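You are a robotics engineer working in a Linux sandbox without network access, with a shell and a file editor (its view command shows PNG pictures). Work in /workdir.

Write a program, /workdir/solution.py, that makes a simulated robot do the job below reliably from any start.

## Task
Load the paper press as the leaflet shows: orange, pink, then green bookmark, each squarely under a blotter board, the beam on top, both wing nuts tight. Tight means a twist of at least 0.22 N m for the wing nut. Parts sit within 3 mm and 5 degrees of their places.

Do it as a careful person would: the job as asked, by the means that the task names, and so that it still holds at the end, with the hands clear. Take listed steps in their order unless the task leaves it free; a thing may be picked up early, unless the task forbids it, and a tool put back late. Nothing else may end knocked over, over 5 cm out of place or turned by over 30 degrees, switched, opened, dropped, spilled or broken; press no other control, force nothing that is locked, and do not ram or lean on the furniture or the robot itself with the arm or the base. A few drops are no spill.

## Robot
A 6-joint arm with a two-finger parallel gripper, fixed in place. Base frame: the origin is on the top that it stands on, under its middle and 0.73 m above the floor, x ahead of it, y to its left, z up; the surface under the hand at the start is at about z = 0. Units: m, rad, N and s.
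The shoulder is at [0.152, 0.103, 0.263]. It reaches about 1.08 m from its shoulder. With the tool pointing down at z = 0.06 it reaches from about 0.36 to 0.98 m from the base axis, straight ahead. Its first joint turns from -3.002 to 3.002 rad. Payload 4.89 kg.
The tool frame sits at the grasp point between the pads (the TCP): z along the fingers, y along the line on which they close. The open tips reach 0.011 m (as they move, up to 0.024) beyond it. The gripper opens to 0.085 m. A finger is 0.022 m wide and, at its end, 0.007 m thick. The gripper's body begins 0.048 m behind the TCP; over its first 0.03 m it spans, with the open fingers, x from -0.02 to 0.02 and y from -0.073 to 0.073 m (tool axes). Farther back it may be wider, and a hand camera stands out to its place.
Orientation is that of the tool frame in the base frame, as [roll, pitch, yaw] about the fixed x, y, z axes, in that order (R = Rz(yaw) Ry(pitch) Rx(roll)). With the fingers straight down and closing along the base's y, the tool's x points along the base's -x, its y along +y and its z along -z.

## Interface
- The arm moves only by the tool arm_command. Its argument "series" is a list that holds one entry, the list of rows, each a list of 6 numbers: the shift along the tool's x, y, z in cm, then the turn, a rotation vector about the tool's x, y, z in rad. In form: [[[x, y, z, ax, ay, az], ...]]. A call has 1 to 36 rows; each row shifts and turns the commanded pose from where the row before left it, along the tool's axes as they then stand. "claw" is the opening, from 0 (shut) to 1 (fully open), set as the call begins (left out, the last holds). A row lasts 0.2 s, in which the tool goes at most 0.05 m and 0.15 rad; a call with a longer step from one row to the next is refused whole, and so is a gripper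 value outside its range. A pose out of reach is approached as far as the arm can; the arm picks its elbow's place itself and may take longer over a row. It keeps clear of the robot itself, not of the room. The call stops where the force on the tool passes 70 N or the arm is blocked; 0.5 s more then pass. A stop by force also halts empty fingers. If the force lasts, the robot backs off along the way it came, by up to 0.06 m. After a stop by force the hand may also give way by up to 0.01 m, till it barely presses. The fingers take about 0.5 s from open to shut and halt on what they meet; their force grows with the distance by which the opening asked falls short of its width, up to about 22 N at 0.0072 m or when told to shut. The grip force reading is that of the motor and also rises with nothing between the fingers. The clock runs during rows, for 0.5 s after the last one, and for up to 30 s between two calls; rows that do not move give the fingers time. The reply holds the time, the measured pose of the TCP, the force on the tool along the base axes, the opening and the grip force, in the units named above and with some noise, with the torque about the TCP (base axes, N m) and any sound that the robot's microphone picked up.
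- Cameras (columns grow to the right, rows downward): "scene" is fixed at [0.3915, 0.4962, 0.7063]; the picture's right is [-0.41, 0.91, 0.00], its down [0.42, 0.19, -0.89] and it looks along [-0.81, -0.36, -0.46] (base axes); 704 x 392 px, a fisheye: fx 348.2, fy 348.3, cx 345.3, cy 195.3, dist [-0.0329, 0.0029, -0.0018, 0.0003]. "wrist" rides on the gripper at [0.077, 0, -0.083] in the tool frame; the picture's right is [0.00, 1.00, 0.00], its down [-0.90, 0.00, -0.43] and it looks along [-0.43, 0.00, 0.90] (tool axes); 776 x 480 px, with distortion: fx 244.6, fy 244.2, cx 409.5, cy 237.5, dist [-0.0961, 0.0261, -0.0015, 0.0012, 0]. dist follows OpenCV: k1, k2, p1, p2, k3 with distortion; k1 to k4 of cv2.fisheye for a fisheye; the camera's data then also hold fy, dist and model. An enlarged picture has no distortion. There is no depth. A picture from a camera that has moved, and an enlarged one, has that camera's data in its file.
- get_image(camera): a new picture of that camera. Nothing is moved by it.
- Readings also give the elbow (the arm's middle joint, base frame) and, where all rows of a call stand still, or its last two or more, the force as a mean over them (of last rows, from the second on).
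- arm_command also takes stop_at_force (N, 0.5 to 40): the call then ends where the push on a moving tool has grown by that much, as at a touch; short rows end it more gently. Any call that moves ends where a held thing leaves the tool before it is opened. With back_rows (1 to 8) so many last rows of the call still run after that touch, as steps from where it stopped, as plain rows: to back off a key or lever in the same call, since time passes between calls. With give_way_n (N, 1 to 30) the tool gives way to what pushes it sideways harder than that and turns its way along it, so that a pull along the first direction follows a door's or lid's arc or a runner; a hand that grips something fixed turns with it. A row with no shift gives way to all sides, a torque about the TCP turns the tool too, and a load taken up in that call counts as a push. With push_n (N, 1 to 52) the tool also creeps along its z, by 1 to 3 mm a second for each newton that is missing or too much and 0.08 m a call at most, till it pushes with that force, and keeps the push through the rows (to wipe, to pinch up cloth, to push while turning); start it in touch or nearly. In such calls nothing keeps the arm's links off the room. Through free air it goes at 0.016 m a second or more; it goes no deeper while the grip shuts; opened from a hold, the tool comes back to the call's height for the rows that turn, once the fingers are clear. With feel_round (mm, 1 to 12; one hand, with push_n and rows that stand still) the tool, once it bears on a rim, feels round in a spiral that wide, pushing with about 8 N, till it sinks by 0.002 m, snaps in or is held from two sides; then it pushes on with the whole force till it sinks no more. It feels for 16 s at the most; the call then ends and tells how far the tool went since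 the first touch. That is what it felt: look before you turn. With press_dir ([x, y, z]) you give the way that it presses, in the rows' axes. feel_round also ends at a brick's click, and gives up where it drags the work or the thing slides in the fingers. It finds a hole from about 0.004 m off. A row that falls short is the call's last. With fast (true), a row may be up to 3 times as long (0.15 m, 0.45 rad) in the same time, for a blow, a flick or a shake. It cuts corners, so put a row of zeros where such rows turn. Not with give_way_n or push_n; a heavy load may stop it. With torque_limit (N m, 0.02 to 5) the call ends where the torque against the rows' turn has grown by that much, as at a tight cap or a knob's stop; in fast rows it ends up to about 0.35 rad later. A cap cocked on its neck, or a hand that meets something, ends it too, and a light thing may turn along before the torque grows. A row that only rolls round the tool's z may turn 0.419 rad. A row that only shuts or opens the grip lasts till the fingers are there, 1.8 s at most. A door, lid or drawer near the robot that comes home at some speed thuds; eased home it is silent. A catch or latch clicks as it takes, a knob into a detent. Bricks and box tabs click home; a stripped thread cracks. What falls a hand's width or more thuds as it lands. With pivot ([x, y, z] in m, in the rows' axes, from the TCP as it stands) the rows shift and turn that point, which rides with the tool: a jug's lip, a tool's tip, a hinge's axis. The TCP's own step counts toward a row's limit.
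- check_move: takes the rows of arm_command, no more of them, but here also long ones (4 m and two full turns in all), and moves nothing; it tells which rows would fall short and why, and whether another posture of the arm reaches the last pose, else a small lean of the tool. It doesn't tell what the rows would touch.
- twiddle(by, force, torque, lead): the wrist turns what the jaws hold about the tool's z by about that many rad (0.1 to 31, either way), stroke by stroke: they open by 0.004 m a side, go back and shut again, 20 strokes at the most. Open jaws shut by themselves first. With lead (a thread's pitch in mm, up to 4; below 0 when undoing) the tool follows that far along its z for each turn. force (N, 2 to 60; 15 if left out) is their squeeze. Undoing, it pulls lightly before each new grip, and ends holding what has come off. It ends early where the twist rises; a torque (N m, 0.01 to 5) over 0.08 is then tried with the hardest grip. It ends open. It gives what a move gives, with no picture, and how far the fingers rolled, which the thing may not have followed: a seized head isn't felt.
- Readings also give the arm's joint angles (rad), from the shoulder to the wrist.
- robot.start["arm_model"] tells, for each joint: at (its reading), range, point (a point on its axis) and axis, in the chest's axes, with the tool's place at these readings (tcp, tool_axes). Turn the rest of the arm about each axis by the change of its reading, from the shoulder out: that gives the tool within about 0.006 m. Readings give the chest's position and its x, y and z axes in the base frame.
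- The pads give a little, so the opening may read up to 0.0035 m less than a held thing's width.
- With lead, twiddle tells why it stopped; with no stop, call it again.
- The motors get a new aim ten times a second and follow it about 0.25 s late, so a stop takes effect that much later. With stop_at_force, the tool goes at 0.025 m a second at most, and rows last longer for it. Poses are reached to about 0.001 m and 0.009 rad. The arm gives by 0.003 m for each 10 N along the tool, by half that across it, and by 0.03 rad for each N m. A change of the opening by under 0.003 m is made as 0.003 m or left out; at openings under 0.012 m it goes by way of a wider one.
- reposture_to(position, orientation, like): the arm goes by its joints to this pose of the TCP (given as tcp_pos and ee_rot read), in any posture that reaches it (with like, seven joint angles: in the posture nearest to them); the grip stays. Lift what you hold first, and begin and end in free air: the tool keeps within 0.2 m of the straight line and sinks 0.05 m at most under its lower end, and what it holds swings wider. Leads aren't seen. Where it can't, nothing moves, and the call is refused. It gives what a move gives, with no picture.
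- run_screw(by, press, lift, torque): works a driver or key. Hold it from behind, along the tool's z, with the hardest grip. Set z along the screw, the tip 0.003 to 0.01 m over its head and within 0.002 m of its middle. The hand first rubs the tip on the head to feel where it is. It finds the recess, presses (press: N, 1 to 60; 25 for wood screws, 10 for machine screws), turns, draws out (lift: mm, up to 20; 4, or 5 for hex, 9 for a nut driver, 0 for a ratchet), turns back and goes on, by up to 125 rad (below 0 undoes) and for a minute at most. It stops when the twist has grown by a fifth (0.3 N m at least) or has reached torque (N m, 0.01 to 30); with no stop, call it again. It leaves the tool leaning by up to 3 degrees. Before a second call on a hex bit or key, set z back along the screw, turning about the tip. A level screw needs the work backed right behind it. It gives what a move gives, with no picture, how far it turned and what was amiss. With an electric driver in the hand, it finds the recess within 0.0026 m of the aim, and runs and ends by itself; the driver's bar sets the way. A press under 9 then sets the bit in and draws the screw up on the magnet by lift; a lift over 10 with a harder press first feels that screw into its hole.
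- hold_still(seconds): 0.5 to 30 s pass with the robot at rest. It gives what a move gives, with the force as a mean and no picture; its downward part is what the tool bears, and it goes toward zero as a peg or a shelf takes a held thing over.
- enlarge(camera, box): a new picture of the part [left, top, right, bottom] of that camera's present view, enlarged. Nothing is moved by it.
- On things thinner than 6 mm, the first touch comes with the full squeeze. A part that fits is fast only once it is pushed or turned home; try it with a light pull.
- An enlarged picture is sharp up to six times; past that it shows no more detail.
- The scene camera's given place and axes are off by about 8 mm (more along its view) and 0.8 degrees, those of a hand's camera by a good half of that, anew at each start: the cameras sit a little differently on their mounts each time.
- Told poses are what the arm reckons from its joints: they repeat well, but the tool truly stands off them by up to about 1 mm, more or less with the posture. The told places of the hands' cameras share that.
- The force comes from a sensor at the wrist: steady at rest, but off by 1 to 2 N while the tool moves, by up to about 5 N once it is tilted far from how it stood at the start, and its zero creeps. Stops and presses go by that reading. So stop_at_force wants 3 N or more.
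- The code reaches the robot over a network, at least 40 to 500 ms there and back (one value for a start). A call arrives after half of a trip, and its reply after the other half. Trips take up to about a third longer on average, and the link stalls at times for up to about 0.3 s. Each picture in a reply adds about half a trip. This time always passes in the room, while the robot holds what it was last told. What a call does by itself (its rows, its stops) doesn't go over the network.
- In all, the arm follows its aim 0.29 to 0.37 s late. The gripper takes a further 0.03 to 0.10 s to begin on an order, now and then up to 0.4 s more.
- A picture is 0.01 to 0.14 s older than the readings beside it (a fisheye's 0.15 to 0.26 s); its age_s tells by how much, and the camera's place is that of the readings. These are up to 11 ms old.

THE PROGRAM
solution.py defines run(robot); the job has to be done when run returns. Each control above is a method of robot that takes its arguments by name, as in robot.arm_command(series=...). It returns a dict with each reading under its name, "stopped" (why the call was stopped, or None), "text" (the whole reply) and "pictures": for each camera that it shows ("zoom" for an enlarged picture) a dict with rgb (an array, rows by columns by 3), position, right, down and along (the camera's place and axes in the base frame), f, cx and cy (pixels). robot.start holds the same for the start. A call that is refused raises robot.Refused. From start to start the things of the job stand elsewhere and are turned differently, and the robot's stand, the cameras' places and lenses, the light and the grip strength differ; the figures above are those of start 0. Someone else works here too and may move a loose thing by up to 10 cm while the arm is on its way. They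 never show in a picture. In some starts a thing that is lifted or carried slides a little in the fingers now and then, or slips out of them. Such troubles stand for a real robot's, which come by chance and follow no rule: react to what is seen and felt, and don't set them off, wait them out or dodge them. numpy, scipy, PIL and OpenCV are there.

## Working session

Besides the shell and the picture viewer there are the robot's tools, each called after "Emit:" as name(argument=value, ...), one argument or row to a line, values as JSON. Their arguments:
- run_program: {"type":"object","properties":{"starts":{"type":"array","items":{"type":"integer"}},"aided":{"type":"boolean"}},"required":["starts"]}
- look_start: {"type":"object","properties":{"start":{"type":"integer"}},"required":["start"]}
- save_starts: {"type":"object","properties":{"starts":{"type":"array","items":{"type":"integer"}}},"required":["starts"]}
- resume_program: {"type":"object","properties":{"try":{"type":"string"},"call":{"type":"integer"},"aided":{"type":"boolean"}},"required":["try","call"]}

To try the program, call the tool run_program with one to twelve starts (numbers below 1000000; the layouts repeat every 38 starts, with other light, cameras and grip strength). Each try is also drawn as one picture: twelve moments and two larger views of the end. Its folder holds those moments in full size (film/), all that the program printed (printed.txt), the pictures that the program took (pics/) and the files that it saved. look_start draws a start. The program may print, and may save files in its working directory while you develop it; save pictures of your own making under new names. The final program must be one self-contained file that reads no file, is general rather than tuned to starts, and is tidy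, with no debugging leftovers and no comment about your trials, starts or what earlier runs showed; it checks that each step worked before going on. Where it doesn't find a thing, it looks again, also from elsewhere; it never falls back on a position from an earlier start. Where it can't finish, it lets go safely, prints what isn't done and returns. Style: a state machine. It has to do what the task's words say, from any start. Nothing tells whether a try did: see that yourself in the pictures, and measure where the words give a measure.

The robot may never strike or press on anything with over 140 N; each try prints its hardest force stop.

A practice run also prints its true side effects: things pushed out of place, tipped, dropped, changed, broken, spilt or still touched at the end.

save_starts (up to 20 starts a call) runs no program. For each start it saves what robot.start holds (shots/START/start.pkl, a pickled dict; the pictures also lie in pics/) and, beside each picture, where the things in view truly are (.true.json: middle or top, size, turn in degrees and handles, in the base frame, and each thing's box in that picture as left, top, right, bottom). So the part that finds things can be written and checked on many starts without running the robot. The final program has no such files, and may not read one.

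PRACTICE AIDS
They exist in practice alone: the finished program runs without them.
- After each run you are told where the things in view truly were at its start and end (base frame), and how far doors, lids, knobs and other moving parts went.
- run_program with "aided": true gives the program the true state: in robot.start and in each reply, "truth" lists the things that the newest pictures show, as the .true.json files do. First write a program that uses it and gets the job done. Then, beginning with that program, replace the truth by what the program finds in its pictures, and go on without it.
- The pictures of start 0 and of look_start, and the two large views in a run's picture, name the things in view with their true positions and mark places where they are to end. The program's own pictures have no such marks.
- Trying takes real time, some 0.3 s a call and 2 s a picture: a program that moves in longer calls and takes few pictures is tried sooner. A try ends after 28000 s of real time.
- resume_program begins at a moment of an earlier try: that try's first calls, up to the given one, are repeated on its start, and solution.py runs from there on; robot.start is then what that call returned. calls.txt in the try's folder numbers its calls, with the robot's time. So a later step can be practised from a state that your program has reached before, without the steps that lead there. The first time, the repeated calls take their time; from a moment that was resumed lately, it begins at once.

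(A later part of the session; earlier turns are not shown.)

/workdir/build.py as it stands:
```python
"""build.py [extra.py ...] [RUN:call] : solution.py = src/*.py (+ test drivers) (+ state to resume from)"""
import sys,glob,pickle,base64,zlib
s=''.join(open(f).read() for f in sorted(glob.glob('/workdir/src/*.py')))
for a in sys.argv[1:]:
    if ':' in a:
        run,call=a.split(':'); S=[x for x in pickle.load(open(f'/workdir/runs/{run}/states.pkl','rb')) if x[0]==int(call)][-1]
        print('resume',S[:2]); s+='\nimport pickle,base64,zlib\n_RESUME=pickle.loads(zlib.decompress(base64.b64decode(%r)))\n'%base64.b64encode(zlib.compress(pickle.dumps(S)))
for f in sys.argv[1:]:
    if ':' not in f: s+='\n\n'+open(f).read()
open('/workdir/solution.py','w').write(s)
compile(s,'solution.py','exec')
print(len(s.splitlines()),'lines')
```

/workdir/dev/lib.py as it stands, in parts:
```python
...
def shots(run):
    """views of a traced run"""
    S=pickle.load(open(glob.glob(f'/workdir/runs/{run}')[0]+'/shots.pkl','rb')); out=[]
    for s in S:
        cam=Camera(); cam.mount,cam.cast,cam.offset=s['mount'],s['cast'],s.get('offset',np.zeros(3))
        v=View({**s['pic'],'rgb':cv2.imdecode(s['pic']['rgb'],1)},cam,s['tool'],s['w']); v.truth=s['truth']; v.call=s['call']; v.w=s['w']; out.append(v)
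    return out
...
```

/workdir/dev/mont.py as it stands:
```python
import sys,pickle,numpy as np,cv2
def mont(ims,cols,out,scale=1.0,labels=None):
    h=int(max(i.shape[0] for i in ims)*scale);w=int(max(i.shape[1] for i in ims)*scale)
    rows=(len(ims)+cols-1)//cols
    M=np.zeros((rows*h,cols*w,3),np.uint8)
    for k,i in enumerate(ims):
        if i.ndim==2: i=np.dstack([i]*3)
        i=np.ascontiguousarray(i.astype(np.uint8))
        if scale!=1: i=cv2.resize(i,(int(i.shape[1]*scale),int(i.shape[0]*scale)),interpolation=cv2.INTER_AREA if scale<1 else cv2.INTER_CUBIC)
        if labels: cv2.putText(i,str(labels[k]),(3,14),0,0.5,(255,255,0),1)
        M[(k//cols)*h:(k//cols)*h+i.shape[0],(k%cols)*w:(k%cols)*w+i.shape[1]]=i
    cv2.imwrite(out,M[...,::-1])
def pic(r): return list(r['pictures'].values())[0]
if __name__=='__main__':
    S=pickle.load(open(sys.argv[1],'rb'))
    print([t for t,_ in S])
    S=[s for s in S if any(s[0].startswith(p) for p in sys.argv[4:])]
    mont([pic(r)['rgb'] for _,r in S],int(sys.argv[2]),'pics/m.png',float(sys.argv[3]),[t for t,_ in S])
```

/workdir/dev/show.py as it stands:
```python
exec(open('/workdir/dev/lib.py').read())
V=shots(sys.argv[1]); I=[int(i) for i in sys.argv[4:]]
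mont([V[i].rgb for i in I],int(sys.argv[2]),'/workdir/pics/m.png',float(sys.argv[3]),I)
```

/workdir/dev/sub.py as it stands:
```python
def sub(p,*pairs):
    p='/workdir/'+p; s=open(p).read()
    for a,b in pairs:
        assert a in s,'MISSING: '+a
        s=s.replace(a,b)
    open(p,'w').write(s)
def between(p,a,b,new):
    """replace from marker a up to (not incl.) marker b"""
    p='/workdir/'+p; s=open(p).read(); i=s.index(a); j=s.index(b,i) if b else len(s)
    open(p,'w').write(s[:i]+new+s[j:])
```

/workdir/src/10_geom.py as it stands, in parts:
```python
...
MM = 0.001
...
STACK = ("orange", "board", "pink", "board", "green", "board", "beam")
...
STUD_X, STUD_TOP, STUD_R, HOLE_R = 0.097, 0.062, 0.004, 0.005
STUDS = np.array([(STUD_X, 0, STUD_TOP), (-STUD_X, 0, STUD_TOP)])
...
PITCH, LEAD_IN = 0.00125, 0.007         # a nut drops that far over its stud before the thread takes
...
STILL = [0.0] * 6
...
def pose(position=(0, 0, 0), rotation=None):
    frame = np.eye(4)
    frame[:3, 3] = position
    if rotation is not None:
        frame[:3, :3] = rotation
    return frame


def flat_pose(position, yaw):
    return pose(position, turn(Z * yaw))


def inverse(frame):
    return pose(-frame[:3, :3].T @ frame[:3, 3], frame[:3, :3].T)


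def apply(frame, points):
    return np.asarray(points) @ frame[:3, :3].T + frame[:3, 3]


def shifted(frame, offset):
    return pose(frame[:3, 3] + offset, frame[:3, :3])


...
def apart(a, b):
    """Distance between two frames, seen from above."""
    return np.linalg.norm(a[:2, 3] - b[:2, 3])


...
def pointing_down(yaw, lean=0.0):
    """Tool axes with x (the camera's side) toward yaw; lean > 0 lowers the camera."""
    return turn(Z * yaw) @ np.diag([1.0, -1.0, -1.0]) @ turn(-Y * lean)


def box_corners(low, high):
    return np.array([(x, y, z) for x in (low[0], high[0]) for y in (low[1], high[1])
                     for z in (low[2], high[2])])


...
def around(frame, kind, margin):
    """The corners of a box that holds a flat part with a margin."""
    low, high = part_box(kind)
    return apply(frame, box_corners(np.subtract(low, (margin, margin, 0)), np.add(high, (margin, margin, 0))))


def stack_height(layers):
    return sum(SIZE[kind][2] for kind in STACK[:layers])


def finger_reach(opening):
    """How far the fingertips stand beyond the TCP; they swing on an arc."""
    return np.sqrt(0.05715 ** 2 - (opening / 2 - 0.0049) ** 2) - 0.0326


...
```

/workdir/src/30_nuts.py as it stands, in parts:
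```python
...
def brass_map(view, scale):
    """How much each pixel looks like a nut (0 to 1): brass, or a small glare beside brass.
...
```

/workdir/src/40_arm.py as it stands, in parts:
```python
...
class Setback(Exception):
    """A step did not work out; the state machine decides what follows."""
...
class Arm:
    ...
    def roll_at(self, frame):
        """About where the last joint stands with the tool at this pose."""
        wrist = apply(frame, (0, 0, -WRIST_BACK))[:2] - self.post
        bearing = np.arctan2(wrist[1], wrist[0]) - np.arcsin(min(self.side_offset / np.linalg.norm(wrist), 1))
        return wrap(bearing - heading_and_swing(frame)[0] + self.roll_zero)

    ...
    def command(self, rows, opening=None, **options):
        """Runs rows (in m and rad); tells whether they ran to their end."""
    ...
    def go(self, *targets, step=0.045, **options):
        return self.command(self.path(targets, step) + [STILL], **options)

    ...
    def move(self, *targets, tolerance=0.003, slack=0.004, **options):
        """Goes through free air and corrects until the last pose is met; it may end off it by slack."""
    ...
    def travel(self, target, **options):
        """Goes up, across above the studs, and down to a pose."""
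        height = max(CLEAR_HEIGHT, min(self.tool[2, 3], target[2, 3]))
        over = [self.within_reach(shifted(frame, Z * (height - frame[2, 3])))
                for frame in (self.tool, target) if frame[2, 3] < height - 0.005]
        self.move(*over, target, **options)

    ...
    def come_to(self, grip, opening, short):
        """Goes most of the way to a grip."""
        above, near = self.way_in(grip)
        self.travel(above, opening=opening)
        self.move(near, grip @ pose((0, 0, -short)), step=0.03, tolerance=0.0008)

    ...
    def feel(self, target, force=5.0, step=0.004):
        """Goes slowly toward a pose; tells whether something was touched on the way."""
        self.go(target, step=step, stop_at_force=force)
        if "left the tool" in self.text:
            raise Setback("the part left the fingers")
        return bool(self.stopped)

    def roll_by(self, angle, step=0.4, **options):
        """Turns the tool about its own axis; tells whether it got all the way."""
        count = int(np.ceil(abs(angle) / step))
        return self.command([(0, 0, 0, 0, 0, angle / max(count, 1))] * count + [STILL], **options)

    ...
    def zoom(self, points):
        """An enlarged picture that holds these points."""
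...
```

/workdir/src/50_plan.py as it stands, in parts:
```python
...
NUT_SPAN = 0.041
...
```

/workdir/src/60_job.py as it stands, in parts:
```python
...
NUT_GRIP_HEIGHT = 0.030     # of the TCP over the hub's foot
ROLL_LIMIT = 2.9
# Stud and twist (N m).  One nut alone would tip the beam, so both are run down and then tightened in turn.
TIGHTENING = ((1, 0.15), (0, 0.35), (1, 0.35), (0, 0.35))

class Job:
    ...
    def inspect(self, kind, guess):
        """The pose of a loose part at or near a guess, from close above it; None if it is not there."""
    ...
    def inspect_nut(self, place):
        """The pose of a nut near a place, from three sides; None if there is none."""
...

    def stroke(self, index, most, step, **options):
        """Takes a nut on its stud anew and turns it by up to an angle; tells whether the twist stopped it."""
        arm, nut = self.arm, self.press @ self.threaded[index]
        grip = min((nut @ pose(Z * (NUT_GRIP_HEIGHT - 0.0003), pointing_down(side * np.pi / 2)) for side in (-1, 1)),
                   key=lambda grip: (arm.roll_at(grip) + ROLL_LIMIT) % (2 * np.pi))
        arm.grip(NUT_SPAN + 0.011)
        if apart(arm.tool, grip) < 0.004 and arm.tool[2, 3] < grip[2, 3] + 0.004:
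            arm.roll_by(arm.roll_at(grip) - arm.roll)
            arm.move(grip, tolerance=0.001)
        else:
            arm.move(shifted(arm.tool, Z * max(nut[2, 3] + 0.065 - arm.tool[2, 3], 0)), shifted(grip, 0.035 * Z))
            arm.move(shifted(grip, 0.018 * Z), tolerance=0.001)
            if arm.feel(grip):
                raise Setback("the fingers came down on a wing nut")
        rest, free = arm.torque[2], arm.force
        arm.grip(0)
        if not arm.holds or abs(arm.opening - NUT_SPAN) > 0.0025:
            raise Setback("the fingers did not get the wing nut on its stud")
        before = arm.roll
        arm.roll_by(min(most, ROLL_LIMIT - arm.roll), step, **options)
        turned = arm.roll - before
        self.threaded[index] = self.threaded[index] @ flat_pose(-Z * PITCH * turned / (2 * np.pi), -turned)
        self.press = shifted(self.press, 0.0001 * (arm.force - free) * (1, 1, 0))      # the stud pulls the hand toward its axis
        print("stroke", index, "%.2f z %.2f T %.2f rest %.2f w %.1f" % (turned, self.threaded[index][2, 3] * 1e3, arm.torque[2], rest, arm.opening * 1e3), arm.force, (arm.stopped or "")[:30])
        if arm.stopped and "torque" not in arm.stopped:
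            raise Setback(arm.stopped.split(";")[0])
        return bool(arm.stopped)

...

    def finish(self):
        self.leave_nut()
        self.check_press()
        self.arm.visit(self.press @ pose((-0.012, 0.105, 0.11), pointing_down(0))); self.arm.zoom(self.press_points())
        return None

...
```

Emit:
resume_program(
  try="025_start7",
  call=251,
  aided=true,
)

```text
start 7: the program ran to its end; ended at 989 s after 263 calls; force stops 0; side effects: press nut1 is still touched; picture: runs/027_start7/film.png
truly, at the start (base frame, m): press base middle [0.245, -0.53, 0.046], turned -90.0 degrees; orange bookmark middle [0.319, -0.274, 0.017], turned -90.0 degrees; blotter board middle [0.237, -0.819, 0.02], turned -94.0 degrees; pink bookmark middle [0.401, -0.274, 0.017], turned -90.0 degrees; blotter board middle [0.319, -0.824, 0.02], turned -94.0 degrees; green bookmark middle [0.237, -0.274, 0.017], turned -90.0 degrees; blotter board middle [0.401, -0.83, 0.02], turned -94.0 degrees; press beam middle [0.415, -0.53, 0.017], turned -90.0 degrees; wing nut middle [0.118, -0.581, 0.009], turned 132.0 degrees; wing nut middle [0.038, -0.641, 0.009], turned 144.0 degrees; bookmark rest middle [0.319, -0.274, 0.008], turned -90.0 degrees; press leaflet middle [0.562, -0.53, 0.133], turned -89.0 degrees; orange t-shirt middle [0.301, 0.053, 0.036], its own corners (two of the hem, then the upper outer ends) [[0.305, -0.026, 0.005], [0.297, 0.046, 0.005], [0.399, 0.102, 0.005], [0.224, -0.002, 0.005]], the middle of its top edge [0.324, 0.137, 0.009], 21% lying open; shirt basket middle [0.31, 0.05, 0.043], turned 0.0 degrees; beam rest middle [0.385, -0.53, 0.008], turned -90.0 degrees
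truly, at the end (base frame, m): press base middle [0.244, -0.529, 0.046], turned -90.0 degrees; blotter board middle [0.245, -0.528, 0.035], turned -90.0 degrees; blotter board middle [0.245, -0.529, 0.045], turned -90.0 degrees; blotter board middle [0.244, -0.528, 0.055], turned -89.0 degrees; press beam middle [0.245, -0.529, 0.068], turned -90.0 degrees; wing nut middle [0.244, -0.432, 0.088], turned 142.0 degrees; wing nut middle [0.245, -0.626, 0.088], turned 107.0 degrees; beam rest middle [0.385, -0.53, 0.008], turned -90.0 degrees; blotter rest middle [0.319, -0.824, 0.008], turned -94.0 degrees; press leaflet middle [0.562, -0.53, 0.133], turned -89.0 degrees; bookmark rest middle [0.319, -0.274, 0.008], turned -90.0 degrees
40.8 [-1.   3.7  1.1] 
stroke 0 3.13 z 51.12 T 0.05 rest 0.03 w 40.8 [0.3 0.  0.6] 
stroke 0 3.15 z 50.49 T 0.07 rest 0.04 w 40.8 [ 1.5 -2.7  0.6] 
stroke 0 3.14 z 49.87 T 0.08 rest 0.06 w 40.8 [-1.   3.1  0.4] 
stroke 0 3.15 z 49.24 T 0.07 rest 0.04 w 40.8 [ 1.5 -3.6  0. ] 
stroke 0 2.73 z 48.70 T 0.08 rest 0.03 w 40.8 [-1.3  3.7  1. ] 
held nut [-0.13 -0.69 -0.02] 0.04720153088828431 0.77 0.8977681785457163
sunk 7.1789899700534505 [0.3 0.1 0.7] [ 243.8 -627.3  115.1]
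stroke 1 3.82 z 54.24 T 0.08 rest 0.02 w 40.8 [ 4.5 -1.   1.8] 
stroke 1 3.14 z 53.62 T 0.06 rest 0.03 w 40.8 [3.7 1.9 3.2] 
stroke 1 3.14 z 52.99 T 0.00 rest 0.05 w 40.8 [ 0.  -0.1  0. ] 
stroke 1 3.15 z 52.36 T 0.07 rest 0.04 w 40.8 [0.6 0.3 0.3] 
stroke 1 3.13 z 51.74 T 0.06 rest 0.01 w 40.8 [-4.3  2.3  0.3] 
stroke 1 3.13 z 51.12 T 0.03 rest 0.05 w 40.8 [ 0.1 -0.5  0. ] 
stroke 1 3.16 z 50.49 T 0.04 rest 0.03 w 40.8 [ 0.8  0.5 -0.1] 
stroke 1 3.15 z 49.86 T 0.06 rest 0.02 w 40.8 [ 1.8 -3.2  0.3] 
stroke 1 3.14 z 49.24 T 0.06 rest 0.05 w 40.8 [0.1 0.3 0.3] 
stroke 1 2.71 z 48.70 T -0.01 rest 0.04 w 40.8 [0.5 0.1 0.2] 
stroke 1 3.15 z 48.07 T 0.06 rest 0.05 w 40.8 [-4.9  5.6  1.9] 
stroke 1 3.14 z 47.45 T 0.10 rest 0.04 w 40.8 [ 1.9 -3.   0.3] 
stroke 1 1.39 z 47.17 T -0.09 rest 0.03 w 40.8 [0.5 0.2 0.8] stopped in row 19: the torque 
stroke 0 3.15 z 48.07 T 0.07 rest 0.04 w 40.8 [ 4.9 -1.6  0. ] 
stroke 0 3.14 z 47.45 T 0.12 rest 0.03 w 40.8 [0.3 0.5 0.5] 
stroke 0 1.45 z 47.16 T -0.10 rest 0.03 w 40.8 [0.7 1.6 0.2] stopped in row 19: the torque 
stroke 1 1.15 z 46.95 T -0.12 rest 0.03 w 40.8 [1.9 2.4 2.2] stopped in row 31: the torque 
stroke 0 0.02 z 47.16 T -0.12 rest 0.06 w 40.8 [0.7 0.7 0.9] stopped in row 3: the torque g
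stroke 1 0.03 z 46.94 T -0.16 rest 0.03 w 40.8 [0.6 1.1 0.7] stopped in row 3: the torque g
stroke 0 0.04 z 47.15 T -0.09 rest 0.04 w 40.8 [-0.4 -0.1  0.6] stopped in row 3: the torque g
stroke 1 0.06 z 46.93 T -0.18 rest 0.05 w 40.8 [0.7 0.2 0.2] stopped in row 4: the torque g
stroke 1 0.52 z 46.82 T -0.02 rest 0.05 w 17.2 [0.4 0.1 2.8] stopped in row 14: the held th
setback: stopped in row 14: the held thing left the tool
setback: the fingers did not get the wing nut on its stud
setback: the fingers did not get the wing nut on its stud
setback: the fingers did not get the wing nut on its stud
setback: the fingers did not get the wing nut on its stud
setback: the fingers did not get the wing nut on its stud
setback: the fingers did not get the wing nut on its stud
```

```bash
cd /workdir; grep -n "STATE" runs/027_start7/log.txt | awk '{printf "%s:%s ",$3,$6}'; echo; head -8 runs/027_start7/printed.txt
cat > /tmp/e.py <<'E'
exec(open('/workdir/dev/sub.py').read())
between('src/60_job.py','    def stroke(self','    def finish(self','''    def reach_round(self, index, quarter):
        """Brings the open fingers round a nut on its stud, with the wrist wound back.  They close
        along the wings (quarter 1) or across them (quarter 0)."""
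        arm, nut = self.arm, self.press @ self.threaded[index]
        grips = [nut @ pose(Z * NUT_GRIP_HEIGHT, pointing_down((quarter + half) * np.pi / 2)) for half in (0, 2)]
        grip = min(grips, key=lambda grip: (arm.roll_at(grip) + ROLL_LIMIT) % (2 * np.pi))
        arm.grip(NUT_SPAN + 0.011)
        if apart(arm.tool, grip) < 0.006 and arm.tool[2, 3] < grip[2, 3] + 0.004:
            arm.roll_by(arm.roll_at(grip) - arm.roll)
            arm.move(grip, tolerance=0.001)
            return
        arm.move(shifted(arm.tool, Z * max(grip[2, 3] + 0.035 - arm.tool[2, 3], 0)), shifted(grip, 0.035 * Z))
        arm.move(shifted(grip, 0.018 * Z), tolerance=0.001)
        if arm.feel(grip):
            raise Setback("the fingers came down on a wing nut")

    def turn_nut(self, index, most, step, play=0.0, **options):
        """Turns the hand, and with it the nut, by up to an angle; tells whether the twist stopped it."""
        arm, before = self.arm, self.arm.roll
        arm.roll_by(min(most, ROLL_LIMIT - before), step, **options)
        if arm.stopped and "torque" not in arm.stopped:
            raise Setback(arm.stopped.split(";")[0])
        turned = arm.roll - before - play
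        self.threaded[index] = self.threaded[index] @ flat_pose(-Z * PITCH * turned / (2 * np.pi), -turned)
        print("stroke", index, "%.2f z %.2f T %.2f w %.1f" % (turned, self.threaded[index][2, 3] * 1e3, arm.torque[2], arm.opening * 1e3), arm.force, (arm.stopped or "")[:30])
        return bool(arm.stopped)

    def screw_down(self):
        """Gives the newest nut half a turn, until it is about down on the beam."""
        arm, index = self.arm, self.run_down
        height = self.threaded[index][2, 3]
        if height < stack_height(len(STACK)) + 0.0004:
            self.run_down += 1
            self.leave_nut()
            return self.choose
        self.reach_round(index, 1)
        free = arm.force
        arm.grip(0)
        if not arm.holds or abs(arm.opening - NUT_SPAN) > 0.0025:
            raise Setback("the fingers did not get the wing nut on its stud")
        options = {"push_n": 4} if height > STUD_TOP - LEAD_IN - 0.001 else {}
        if self.turn_nut(index, np.pi, 0.3, torque_limit=0.25, **options):
            raise Setback("a wing nut is stuck on its stud")
        self.press = shifted(self.press, 0.00007 * (arm.force - free) * (1, 1, 0))     # the stud pulls toward its axis
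        return self.screw_down

    def leave_nut(self):
        self.arm.grip(NUT_SPAN + 0.014)
        self.arm.move(shifted(self.arm.tool, 0.04 * Z), step=0.02)

    def tighten(self):
        """Pushes the wings round with the half-open fingers, which takes no friction."""
        index, torque = TIGHTENING[self.tight]
        self.reach_round(index, 0)
        self.arm.grip(FORK_OPENING)
        if self.arm.opening > FORK_OPENING + 0.003:
            raise Setback("the fingers did not get round the wing nut on its stud")
        if self.turn_nut(index, np.pi + FORK_PLAY, 0.06, FORK_PLAY, torque_limit=torque):
            self.tight += 1
        elif self.threaded[index][2, 3] < stack_height(len(STACK)) - 0.003:
            raise Setback("a wing nut does not get tight")
        return self.choose

''')
sub('src/60_job.py',('''ROLL_LIMIT = 2.9
''','''ROLL_LIMIT = 2.9
FORK_OPENING, FORK_PLAY = 0.024, 0.72       # and the turn until the fingers meet the wings
'''))
E
python /tmp/e.py
cat > dev/x_set.py <<'E'
_turn=Job.turn_nut
def _turn2(self,index,most,step,play=0.0,**o):
    if self.tight in (1,2):
        while self.arm.roll<2.7:
            if _turn(self,index,.2,.05,min(play,.2),torque_limit=.45) or self.arm.torque[2]>.4: return True
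            play-=min(play,.2)
        return False
    return _turn(self,index,most,step,play,**o)
Job.turn_nut=_turn2
TIGHTENING = ((1, 0.15), (0, 0.3), (1, 0.4), (0, 0.4), (1, 0.4), (0,.6), (1,.6))
_fin=Job.finish
def _finish(self):
    _fin(self)
    for s in STUDS: self.inspect_nut(apply(self.press,s))
Job.finish=_finish
E
```

```text
find_part:251 find_nut:251 take_nut:257 start_nut:265 screw_down:274 screw_down:279 screw_down:284 screw_down:289 screw_down:294 screw_down:299 screw_down:304 screw_down:309 screw_down:314 screw_down:319 screw_down:324 find_nut:326 take_nut:339 start_nut:346 screw_down:352 screw_down:357 screw_down:362 screw_down:367 screw_down:372 screw_down:377 screw_down:382 screw_down:387 screw_down:392 screw_down:397 screw_down:402 tighten:402 tighten:408 tighten:414 tighten:419 tighten:426 tighten:432 tighten:437 tighten:443 tighten:449 tighten:455 tighten:461 tighten:467 recover:472 tighten:474 recover:479 tighten:481 recover:486 tighten:488 recover:493 tighten:495 recover:500 tighten:502 recover:507 tighten:509 
held nut [-0.31 -0.23 -0.02] 0.05225257468265202 0.75 0.8810382119682768
sunk 6.981960467167564 [ 0.9 -0.2  1.2] [ 244.1 -433.6  114.2]
stroke 0 3.79 z 54.25 T 0.05 rest 0.04 w 40.8 [-0.9  3.8  4.1] 
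stroke 0 3.15 z 53.62 T 0.07 rest 0.01 w 40.8 [3.6 5.5 3.7] 
stroke 0 3.14 z 52.99 T 0.05 rest 0.01 w 40.8 [ 1.6 -3.3 -0.1] 
stroke 0 3.13 z 52.37 T 0.07 rest 0.05 w 40.8 [-3.8  1.   0.2] 
stroke 0 3.16 z 51.74 T 0.05 rest 0.03 w 40.8 [-1.   3.7  1.1] 
stroke 0 3.13 z 51.12 T 0.05 rest 0.03 w 40.8 [0.3 0.  0.6] 
```

```bash
cd /workdir; python build.py 027_start7:402 dev/x_set.py dev/trace.py
```

```text
resume (402, 'tighten')
1619 lines
```

Emit:
resume_program(
  try="027_start7",
  call=402,
  aided=true,
)

```text
start 7: the program ran to its end; ended at 1050 s after 139 calls; force stops 0; side effects: none; picture: runs/028_start7/film.png
truly, at the start (base frame, m): press base middle [0.245, -0.53, 0.046], turned -90.0 degrees; orange bookmark middle [0.319, -0.274, 0.017], turned -90.0 degrees; blotter board middle [0.237, -0.819, 0.02], turned -94.0 degrees; pink bookmark middle [0.401, -0.274, 0.017], turned -90.0 degrees; blotter board middle [0.319, -0.824, 0.02], turned -94.0 degrees; green bookmark middle [0.237, -0.274, 0.017], turned -90.0 degrees; blotter board middle [0.401, -0.83, 0.02], turned -94.0 degrees; press beam middle [0.415, -0.53, 0.017], turned -90.0 degrees; wing nut middle [0.118, -0.581, 0.009], turned 132.0 degrees; wing nut middle [0.038, -0.641, 0.009], turned 144.0 degrees; bookmark rest middle [0.319, -0.274, 0.008], turned -90.0 degrees; press leaflet middle [0.562, -0.53, 0.133], turned -89.0 degrees; orange t-shirt middle [0.301, 0.053, 0.036], its own corners (two of the hem, then the upper outer ends) [[0.305, -0.026, 0.005], [0.297, 0.046, 0.005], [0.399, 0.102, 0.005], [0.224, -0.002, 0.005]], the middle of its top edge [0.324, 0.137, 0.009], 21% lying open; shirt basket middle [0.31, 0.05, 0.043], turned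 0.0 degrees; beam rest middle [0.385, -0.53, 0.008], turned -90.0 degrees
truly, at the end (base frame, m): press base middle [0.244, -0.529, 0.046], turned -90.0 degrees; blotter board middle [0.245, -0.529, 0.035], turned -91.0 degrees; blotter board middle [0.245, -0.529, 0.045], turned -91.0 degrees; blotter board middle [0.244, -0.529, 0.055], turned -90.0 degrees; press beam middle [0.245, -0.53, 0.068], turned -91.0 degrees; wing nut middle [0.245, -0.432, 0.088], turned 161.0 degrees; wing nut middle [0.243, -0.626, 0.088], turned 76.0 degrees; beam rest middle [0.385, -0.53, 0.008], turned -90.0 degrees; blotter rest middle [0.319, -0.824, 0.008], turned -94.0 degrees; press leaflet middle [0.562, -0.53, 0.133], turned -89.0 degrees; bookmark rest middle [0.319, -0.274, 0.008], turned -90.0 degrees
09 w 24.4 [0.5 0.3 0.8] 
stroke 0 0.20 z 48.33 T 0.08 w 24.4 [0.3 0.7 0.5] 
stroke 0 0.19 z 48.29 T 0.06 w 24.4 [0.  0.1 0.5] 
stroke 0 0.20 z 48.25 T 0.08 w 24.4 [ 0.  -0.4  0.3] 
stroke 0 0.20 z 48.21 T 0.09 w 24.4 [0.2 0.  0.5] 
stroke 0 0.20 z 48.17 T 0.07 w 24.4 [0.3 0.3 0.2] 
stroke 0 0.20 z 48.13 T 0.06 w 24.4 [ 0.4 -0.3  0.5] 
stroke 0 0.20 z 48.09 T 0.07 w 24.4 [0.1 0.4 0.5] 
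stroke 0 0.20 z 48.05 T 0.09 w 24.4 [0.5 0.3 0.3] 
stroke 0 0.20 z 48.01 T 0.07 w 24.4 [0.4 0.  0.2] 
stroke 0 0.20 z 47.97 T 0.09 w 24.4 [0.4 0.1 0.5] 
stroke 0 0.20 z 47.93 T 0.11 w 24.4 [-0.9  2.7  1.4] 
stroke 0 0.20 z 47.89 T 0.11 w 24.4 [-0.6  2.8  1.1] 
stroke 0 0.20 z 47.85 T 0.08 w 24.4 [0.2 0.3 0.1] 
stroke 0 -0.00 z 47.85 T 0.03 w 24.4 [0.6 0.3 0. ] 
stroke 0 0.00 z 47.85 T 0.05 w 24.4 [0.5 0.3 0.2] 
stroke 0 -0.00 z 47.85 T 0.04 w 24.4 [0.4 0.4 0.5] 
stroke 0 0.08 z 47.84 T 0.11 w 24.8 [-0.4  2.6  0.7] 
stroke 0 0.20 z 47.80 T 0.08 w 24.8 [0.4 0.3 0. ] 
stroke 0 0.20 z 47.76 T 0.11 w 24.8 [0.4 0.1 0. ] 
stroke 0 0.20 z 47.72 T 0.12 w 24.8 [0.2 0.5 0.2] 
stroke 0 0.20 z 47.68 T 0.11 w 24.8 [ 0.1 -0.2  0.2] 
stroke 0 0.20 z 47.64 T 0.10 w 24.8 [ 0.1  0.1 -2.7] 
stroke 0 0.21 z 47.60 T 0.09 w 24.8 [0.6 0.1 0.7] 
stroke 0 0.20 z 47.56 T 0.13 w 24.8 [0.2 0.3 0.4] 
stroke 0 0.20 z 47.52 T 0.14 w 24.8 [0.2 0.4 0.4] 
stroke 0 0.20 z 47.48 T 0.13 w 24.8 [0.  0.5 0.4] 
stroke 0 0.20 z 47.44 T 0.16 w 25.2 [0.1 0.4 0.1] 
stroke 0 0.20 z 47.40 T 0.14 w 25.2 [-0.2  1.2  0. ] 
stroke 0 0.20 z 47.36 T 0.17 w 25.2 [-1.4  2.9  1.3] 
stroke 0 0.20 z 47.32 T 0.16 w 25.2 [-1.   2.6 -1.5] 
stroke 0 0.20 z 47.28 T 0.19 w 25.2 [-1.3  3.1 -1.8] 
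stroke 0 0.20 z 47.24 T 0.05 w 23.7 [ 1.1  1.5 -0.4] 
stroke 0 -0.00 z 47.24 T 0.05 w 23.7 [0.3 0.5 0.2] 
stroke 0 0.00 z 47.24 T 0.03 w 23.7 [0.6 0.3 0.4] 
stroke 0 -0.00 z 47.24 T 0.03 w 23.7 [0.1 0.4 0.2] 
stroke 0 0.06 z 47.23 T 0.29 w 26.0 [0.3 0.5 0.8] stopped in row 5: the torque g
stroke 1 -0.01 z 46.94 T 0.03 w 24.4 [0.1 0.2 0.3] 
stroke 1 0.00 z 46.94 T 0.04 w 24.4 [0.5 0.1 0.5] 
stroke 1 -0.00 z 46.94 T 0.05 w 24.4 [0.4 0.2 0.1] 
stroke 1 0.02 z 46.93 T 0.41 w 26.0 [0.1 0.3 0.4] stopped in row 5: the torque g
stroke 0 0.01 z 47.23 T 0.39 w 26.0 [0.5 1.2 0.1] stopped in row 15: the torque 
stroke 1 0.00 z 46.93 T 0.44 w 26.0 [-0.2  1.   1. ] stopped in row 15: the torque 
stroke 0 0.00 z 47.23 T 0.45 w 26.0 [-0.5  1.5  0.1] stopped in row 15: the torque 
stroke 1 0.03 z 46.93 T 0.46 w 26.8 [-0.5 -0.1  0.5] stopped in row 15: the torque
```

```bash
cd /workdir; head -6 runs/028_start7/printed.txt; tail -32 runs/028_start7/log.txt | grep -v "^ *#.* t" | cut -c1-170; cat > /tmp/a.py <<'E'
exec(open('/workdir/dev/lib.py').read())
V=shots('028_start7'); out=[]
for v in V[-6:]: out.append(v.rgb)
for v in V[-6:]: out.append(np.dstack([255*brass_map(v,v.focal[0]*MM/.24)]*3))
mont(out,6,'/workdir/pics/m.png',.36,list(range(12)))
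E
python /tmp/a.py
```

```text
stroke 1 3.13 z 48.08 T 0.07 w 24.8 [-0.1  0.7  0. ] 
stroke 1 3.13 z 47.46 T 0.11 w 24.4 [-0.3  0.   0.2] 
stroke 1 2.61 z 46.94 T 0.16 w 25.2 [0.1 0.1 0. ] stopped in row 21: the torque 
stroke 0 -0.00 z 48.70 T 0.04 w 24.1 [0.6 0.4 0. ] 
stroke 0 -0.00 z 48.70 T 0.05 w 24.1 [0.1 0.2 0.4] 
stroke 0 -0.00 z 48.70 T 0.05 w 24.1 [0.6 0.4 0.6] 
      #523 picture 2
      #525 picture 3
      #527 picture 4
  < fit_nut Fit(242.9 -433.8 77.2|1.3 2.3 161.2) s0.70 seen1.00 [0.63 0.79 0.73]  (1.8s)
  < fit_nut Fit(243.5 -433.5 77.2|0.0 0.0 161.2) s0.65 seen1.00 [0.64 0.58 0.73]  (0.1s)
  < find_nut Fit(243.5 -433.5 77.2|0.0 0.0 161.2) s0.65 seen1.00 [0.64 0.58 0.73]  (2.5s)
  < inspect_nut (243.5 -433.5 77.2|0.0 0.0 161.2)  (2.6s)
> inspect_nut [ 242. -627.   92.]
      #529 picture 5
      #531 picture 6
      #533 picture 7
  < fit_nut None  (1.7s)
  < find_nut None  (2.3s)
      #534 picture 8
  < brass_spots [[ 240. -657.   12.]]  (0.1s)
      #536 picture 9
      #538 picture 10
      #540 picture 11
  < find_nut None  (0.1s)
      #541 picture 12
  < brass_spots [[ 238. -665.   12.]]  (0.1s)
  < inspect_nut None  (3.0s)
  < finish None  (5.8s)
```

View /workdir/pics/m.png

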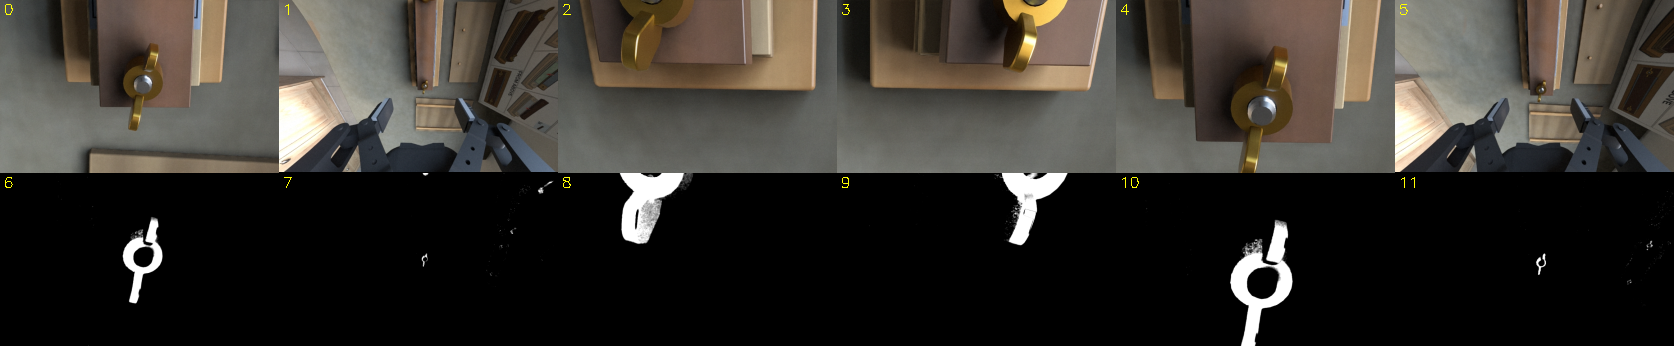

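```bash
cd /workdir; grep -B2 "left the tool" runs/0{13,14,15,16,17,18,19,20,21}*/log.txt | grep -v picture | cut -c1-170 | sed 's/runs\///; s/log.txt//' | head -50; python - <<'E'
import json,glob
seen={}
for f in sorted(glob.glob('/workdir/shots/*/pics/*.true.json')+glob.glob('/workdir/shots/*/*.true.json')):
    d=json.load(open(f))
    for t in (d if isinstance(d,list) else d.get('things',[])):
        if 'rest' in t['name'] and t['name'] not in seen: seen[t['name']]=1; print(t)
E
```

```text
014_start0/-> lay_part
014_start0/-> check_press
014_start0/:      #52 t81.3 (155.7 -593.2 166.7|-0.6 0.2 92.6) w0.0 g18.0 F[ 0.   0.  -0.4] Tz-0.010 q6 -0.11 stopped in row 9: the held thing left the tool; 
014_start0/:  ! check_press SETBACK a move was stopped: stopped in row 9: the held thing left the tool; the commanded pose is now the measured one
014_start0/:  ! lay_part SETBACK a move was stopped: stopped in row 9: the held thing left the tool; the commanded pose is now the measured one
--
014_start0/-  File "solution.py", line 733, in move
014_start0/-    raise Setback(f"a move was stopped: {self.stopped}")
014_start0/:<run_path>.Setback: a move was stopped: stopped in row 9: the held thing left the tool; the commanded pose is now the measured one
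--
016_start14/-> lay_part
016_start14/-> check_press
016_start14/:      #51 t87.8 (139.9 -611.2 139.8|-0.1 0.1 90.9) w0.0 g21.7 F[0.7 0.1 0.1] Tz0.010 q6 -0.10 heard: thud / stopped in row 9: the held thing left
016_start14/:  ! check_press SETBACK stopped in row 9: the held thing left the tool
016_start14/:  ! lay_part SETBACK stopped in row 9: the held thing left the tool
--
016_start14/-  File "solution.py", line 743, in move
016_start14/-    raise Setback(self.stopped.split(";")[0])
016_start14/:<run_path>.Setback: stopped in row 9: the held thing left the tool
--
018_start14/-      #98 t151.4 (292.6 -879.4 35.8|-0.1 -0.2 85.5) w66.5 g0.2 F[0.5 0.2 0.6] Tz0.010 q6 0.19 
018_start14/-      #99 t152.9 (292.7 -879.5 36.1|-0.2 -0.2 85.2) w56.0 g25.8 F[ 0.4 -0.1  0.2] Tz-0.010 q6 0.19 mean force: [0.67, 0.19, 0.59]
018_start14/:      #100 t154.6 (292.8 -879.5 55.7|-0.2 -0.2 85.2) w8.5 g3.6 F[ 0.8  0.2 -0.3] Tz-0.010 q6 0.19 stopped in row 4: the held thing left the tool;
018_start14/:  ! take_part SETBACK stopped in row 4: the held thing left the tool
--
018_start5/-      #114 t215.3 (209.6 -277.3 34.1|-0.0 -0.0 92.8) w50.0 g9.5 F[-0.1 -0.2  1. ] Tz0.030 q6 0.01 mean force: [-0.11, -0.35, 0.9]
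018_start5/-      #115 t217.3 (209.4 -277.2 54.2|-0.0 -0.0 92.8) w50.0 g9.9 F[-0.2 -0.3  0. ] Tz-0.010 q6 0.01 
018_start5/:      #116 t219.4 (209.3 -276.6 144.0|-0.0 -0.0 92.8) w46.1 g0.1 F[ 0.  -0.3  0.2] Tz0.000 q6 0.01 stopped in row 5: the held thing left the tool;
018_start5/:  ! take_part SETBACK stopped in row 5: the held thing left the tool
--
020_start11/-      #229 t351.4 (254.5 -438.2 67.5|0.1 0.3 90.5) w60.5 g0.1 F[0.1 0.2 0.1] Tz0.020 q6 0.13 
020_start11/-      #230 t353.0 (255.0 -438.7 70.7|0.2 0.6 90.5) w48.4 g7.9 F[1.7 0.3 8.7] Tz-0.010 q6 0.13 mean force: [1.67, 0.56, 7.12]
020_start11/:      #231 t354.3 (254.8 -438.7 87.3|-0.0 0.3 90.5) w45.3 g0.1 F[ 0.2 -0.1 -0.4] Tz0.000 q6 0.13 stopped in row 4: the held thing left the tool; 
020_start11/:  ! take_part SETBACK stopped in row 4: the held thing left the tool
--
020_start28/-      #61 t111.5 (55.0 -600.4 22.4|-0.0 -0.0 68.6) w41.3 g29.1 F[-0.5 -0.1  3.1] Tz0.030 q6 0.14 mean force: [-0.3, 0.33, 2.38]
020_start28/-      #62 t113.0 (54.9 -601.1 42.4|-0.0 -0.0 68.6) w41.3 g28.4 F[ 0.   0.2 -0.4] Tz0.000 q6 0.14 
020_start28/:      #63 t114.4 (55.0 -600.8 112.8|-0.0 -0.0 68.6) w0.0 g23.4 F[-0.1 -0.1 -0.4] Tz-0.010 q6 0.14 stopped in row 4: the held thing left the tool;
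020_start28/:  ! take_nut SETBACK stopped in row 4: the held thing left the tool
--
020_start28/-  < measure_held 0.0011 (0.1 1.1 16.2|0.2 0.1 -0.1) (0.1s)
020_start28/:      #186 t315.2 (244.2 -580.2 129.5|-0.2 0.2 90.0) w45.2 g0.1 F[-0.6 -0.2  0.9] Tz0.000 q6 0.09 stopped in row 5: the held thing left the tool;
020_start28/:  ! lay_part SETBACK stopped in row 5: the held thing left the tool
{'name': 'bookmark rest', 'centre': [0.302, -0.271, 0.008], 'size': [0.15, 0.24, 0.016], 'yaw': -78.0, 'tilt': 0, 'foot_top_z': [0.0, 0.016], 'box': [46, 304, 161, 419]}
{'name': 'beam rest', 'centre': [0.386, -0.514, 0.008], 'size': [0.24, 0.11, 0.016], 'yaw': -85.0, 'tilt': 0, 'foot_top_z': [0.0, 0.016], 'box': [21, 299, 86, 373]}
{'name': 'blotter rest', 'centre': [0.303, -0.824, 0.008], 'size': [0.2, 0.24, 0.016], 'yaw': -93.0, 'tilt': 0, 'foot_top_z': [0.0, 0.016], 'box': [141, 337, 326, 489]}grep: runs/015*/log.txt: No such file or directory
grep: runs/017*/log.txt: No such file or directory
grep: runs/019*/log.txt: No such file or directory
```

```bash
cd /workdir; python dev/show.py 025_start7 3 0.72 2 9 10 27 43 58
```

```text
(no output)
```

View /workdir/pics/m.png

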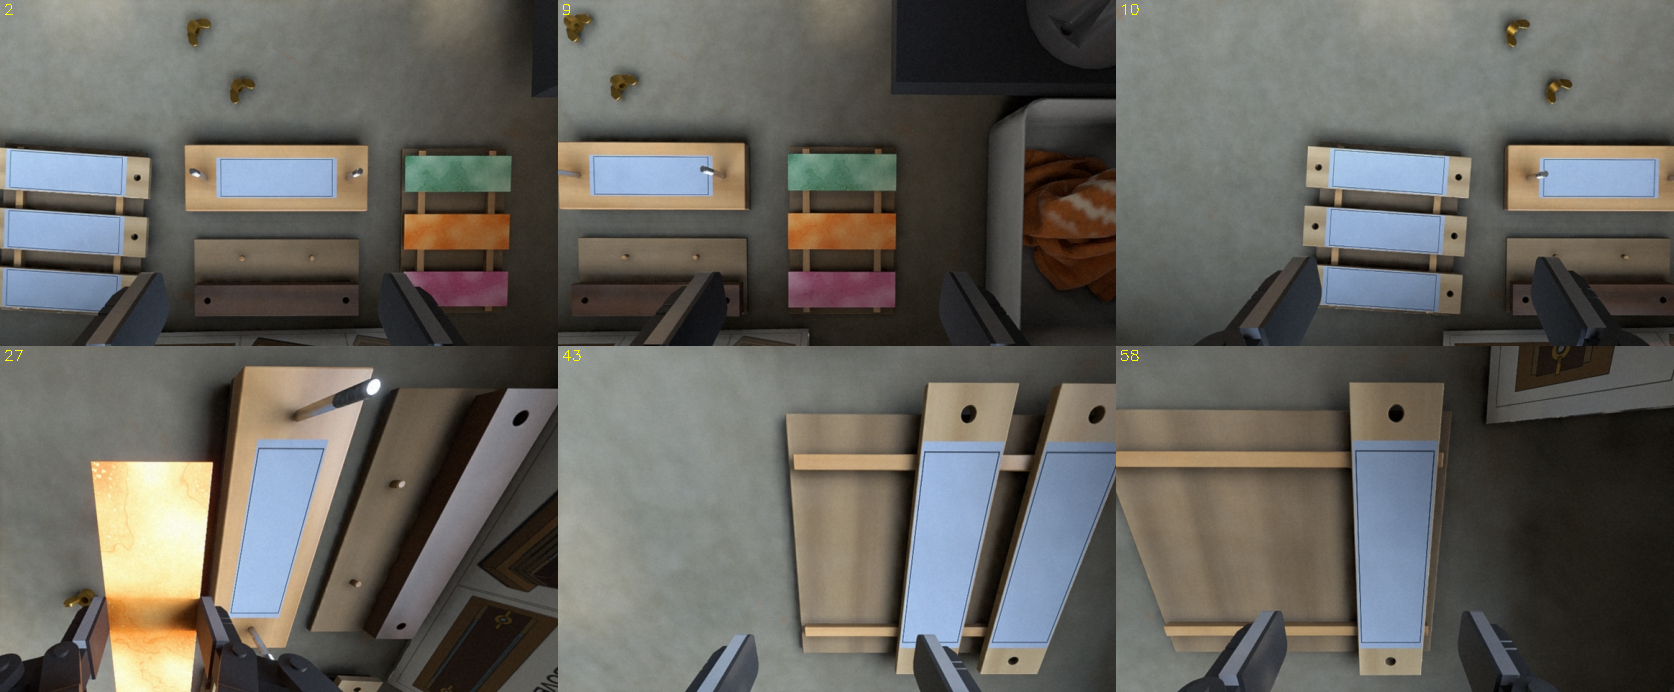

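```bash
cd /workdir; grep -n "STATE" runs/025_start7/log.txt | awk '{printf "%s:%s ",$3,$6}' | cut -c1-500; echo; cat > dev/x_pinch.py <<'E'
def _lay(self):
    arm=self.arm
    spot=flat_pose((0.13,-0.36,0.002),np.pi/2)
    arm.travel(shifted(spot,.006*Z)@inverse(self.held)); arm.feel(spot@inverse(self.held),3.5,.002)
    arm.grip(.058); arm.move(shifted(arm.tool,.02*Z))
    for rise,close in ((.0017,.046),(.0012,.046),(.0007,.046),(0.0,.046),(.0012,.043),(-.001,.046)):
        self.part=self.inspect('orange',spot); spot=self.part.copy(); spot[2,3]=.002
        g=spot@pose((0,0,finger_reach(.058)-.002),pointing_down(0))
        arm.come_to(g,.058,.005); arm.feel(shifted(g,-.003*Z),3.5,.002)
        print('part z %.1f touch tips z %.2f'%(self.part[2,3]*1e3,(arm.tool[2,3]-finger_reach(arm.opening))*1e3),arm.force,end=' ')
        if rise: arm.command([(0,0,-rise,0,0,0),STILL])
        print('-> %.2f'%((arm.tool[2,3]-finger_reach(arm.opening))*1e3),arm.force,end=' ')
        arm.grip(close)
        print('closed w%.1f g%.1f tips %.2f'%(arm.opening*1e3,arm.squeeze,(arm.tool[2,3]-finger_reach(arm.opening))*1e3),arm.force,end=' ')
        here=arm.tool
        ok=arm.go(shifted(here,.012*Z),step=.003) and arm.go(shifted(here,(0.04,0,.012)),shifted(here,(0,0,.012)),step=.04)
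        print('LIFT',ok,'w%.1f g%.1f'%(arm.opening*1e3,arm.squeeze))
        arm.zoom(around(spot,'orange',.02))
        arm.go(shifted(here,.002*Z),step=.005); arm.grip(.06); arm.move(shifted(arm.tool,.02*Z))
    return None
Job.lay_part=_lay
E
python build.py 025_start7:$(grep "STATE lay_part" runs/025_start7/log.txt | head -1 | awk '{print $6}') dev/x_pinch.py dev/trace.py
```

```text
find_press:0 find_nut:24 take_nut:30 park_nut:37 find_nut:44 find_nut:50 take_nut:58 park_nut:65 find_nut:72 find_part:78 take_part:82 lay_part:89 check_layer:101 find_part:103 take_part:105 lay_part:112 check_layer:124 find_part:126 take_part:130 lay_part:138 check_layer:147 find_part:149 take_part:154 lay_part:161 check_layer:175 find_part:177 take_part:179 lay_part:187 check_layer:199 find_part:201 take_part:206 lay_part:213 check_layer:224 find_part:226 take_part:228 lay_part:236 recover:249

resume (89, 'lay_part')
1625 lines
```

Emit:
resume_program(
  try="025_start7",
  call=89,
  aided=true,
)

```text
start 7: the program ran to its end; ended at 314 s after 80 calls; force stops 0; side effects: none; picture: runs/029_start7/film.png
truly, at the start (base frame, m): press base middle [0.245, -0.53, 0.046], turned -90.0 degrees; orange bookmark middle [0.319, -0.274, 0.017], turned -90.0 degrees; blotter board middle [0.237, -0.819, 0.02], turned -94.0 degrees; pink bookmark middle [0.401, -0.274, 0.017], turned -90.0 degrees; blotter board middle [0.319, -0.824, 0.02], turned -94.0 degrees; green bookmark middle [0.237, -0.274, 0.017], turned -90.0 degrees; blotter board middle [0.401, -0.83, 0.02], turned -94.0 degrees; press beam middle [0.415, -0.53, 0.017], turned -90.0 degrees; wing nut middle [0.118, -0.581, 0.009], turned 132.0 degrees; wing nut middle [0.038, -0.641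, 0.009], turned 144.0 degrees; bookmark rest middle [0.319, -0.274, 0.008], turned -90.0 degrees; press leaflet middle [0.562, -0.53, 0.133], turned -89.0 degrees; orange t-shirt middle [0.301, 0.053, 0.036], its own corners (two of the hem, then the upper outer ends) [[0.305, -0.026, 0.005], [0.297, 0.046, 0.005], [0.399, 0.102, 0.005], [0.224, -0.002, 0.005]], the middle of its top edge [0.324, 0.137, 0.009], 21% lying open; shirt basket middle [0.31, 0.05, 0.043], turned 0.0 degrees; beam rest middle [0.385, -0.53, 0.008], turned -90.0 degrees
truly, at the end (base frame, m): press base middle [0.245, -0.53, 0.046], turned -90.0 degrees; orange bookmark middle [0.131, -0.359, 0.001], turned -90.0 degrees; blotter board middle [0.237, -0.819, 0.02], turned -94.0 degrees; pink bookmark middle [0.401, -0.274, 0.017], turned -90.0 degrees; blotter board middle [0.319, -0.824, 0.02], turned -94.0 degrees; green bookmark middle [0.237, -0.274, 0.017], turned -90.0 degrees; blotter board middle [0.401, -0.83, 0.02], turned -94.0 degrees; press beam middle [0.415, -0.53, 0.017], turned -90.0 degrees; wing nut middle [0.11, -0.515, 0.011], turned -179.0 degrees; bookmark rest middle [0.319, -0.274, 0.008], turned -90.0 degrees; beam rest middle [0.385, -0.53, 0.008], turned -90.0 degrees; orange t-shirt middle [0.301, 0.053, 0.036], its own corners (two of the hem, then the upper outer ends) [[0.305, -0.026, 0.005], [0.297, 0.046, 0.005], [0.399, 0.102, 0.005], [0.224, -0.002, 0.005]], the middle of its top edge [0.324, 0.137, 0.009], 21% lying open; shirt basket middle [0.31, 0.05, 0.043], turned 0.0 degrees
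part z 2.1 touch tips z 0.18 [0.4 0.4 1.3] -> 2.38 [ 0.2  0.3 -0.1] closed w46.4 g0.1 tips 1.56 [0.2 0.3 5.6] LIFT True w46.0 g0.0
part z 2.1 touch tips z 0.08 [0.8 0.7 1. ] -> 1.08 [0.2 0.3 0.3] closed w46.4 g1.0 tips 1.36 [0.5 0.9 7.5] LIFT True w46.0 g0.1
part z 2.2 touch tips z 0.18 [ 0.4 -0.2  1.5] -> 1.08 [0.5 0.  0.6] closed w44.9 g2.9 tips 1.61 [1.1 1.6 9.5] LIFT False w47.2 g0.0
part z 2.0 touch tips z 0.28 [0.2 0.3 0.6] -> 0.28 [0.2 0.3 0.6] closed w46.4 g1.7 tips 1.46 [ 0.5  1.2 10.3] LIFT True w46.0 g0.1
part z 2.1 touch tips z -0.02 [0.  0.3 1.9] -> 0.98 [0.  0.4 0.9] closed w43.6 g1.7 tips 1.31 [0.8 1.2 8.8] LIFT True w43.2 g0.2
part z 2.3 touch tips z 0.18 [-0.3  0.4  1.4] -> 0.08 [0.1 1.1 3.9] closed w45.6 g3.2 tips 1.33 [ 0.7  2.2 13.5] LIFT False w45.2 g0.0
```

```bash
cd /workdir; cat > dev/x_pinch.py <<'E'
def _lay(self):
    arm=self.arm
    spot=flat_pose((0.13,-0.36,0.002),np.pi/2)
    arm.travel(shifted(spot,.006*Z)@inverse(self.held)); arm.feel(spot@inverse(self.held),3.5,.002)
    arm.grip(.058); arm.move(shifted(arm.tool,.02*Z))
    def low(): return (apply(arm.tool,[(x,0,finger_reach(arm.opening)) for x in (-.011,.011)])[:,2].min())*1e3
    def rep(t): print(' %s w%.1f g%.1f z%.1f F%.1f'%(t,arm.opening*1e3,arm.squeeze,low(),arm.force[2]),end=';')
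    for lean,push,closes in ((0,0,(.051,.048)),(0,12,(.051,.048)),(0,30,(.051,.048)),(0,30,(.046,)),(.4,0,(.051,.048)),(.4,20,(.051,.048)),(-.8,10,(.051,.048))):
        self.part=self.inspect('orange',spot); spot=self.part.copy(); spot[2,3]=.002
        g=spot@pose((0,0,-.002+.011*abs(np.sin(lean))),pointing_down(0,lean))@pose((0,0,-finger_reach(.055)))
        arm.come_to(g,.055,.005); arm.feel(shifted(g,-.003*Z),3.5,.002)
        print(lean,push,end=''); rep('touch')
        if push: arm.command([(0,0,push*.0003,0,0,0),STILL]); rep('push')
        for c in closes: arm.grip(c); rep('close')
        here=arm.tool
        arm.zoom(apply(arm.tool,box_corners((-.015,-.04,0),(.015,.04,.025))))
        ok=arm.go(shifted(here,.016*Z),step=.003) and arm.go(shifted(here,(0.04,0,.016)),shifted(here,(0,0,.016)),step=.04)
        rep('LIFT'); print()
        arm.go(shifted(here,.002*Z),step=.005); arm.grip(.06); arm.move(shifted(arm.tool,.02*Z))
    return None
Job.lay_part=_lay
E
python build.py 025_start7:89 dev/x_pinch.py dev/trace.py
```

```text
resume (89, 'lay_part')
1625 lines
```

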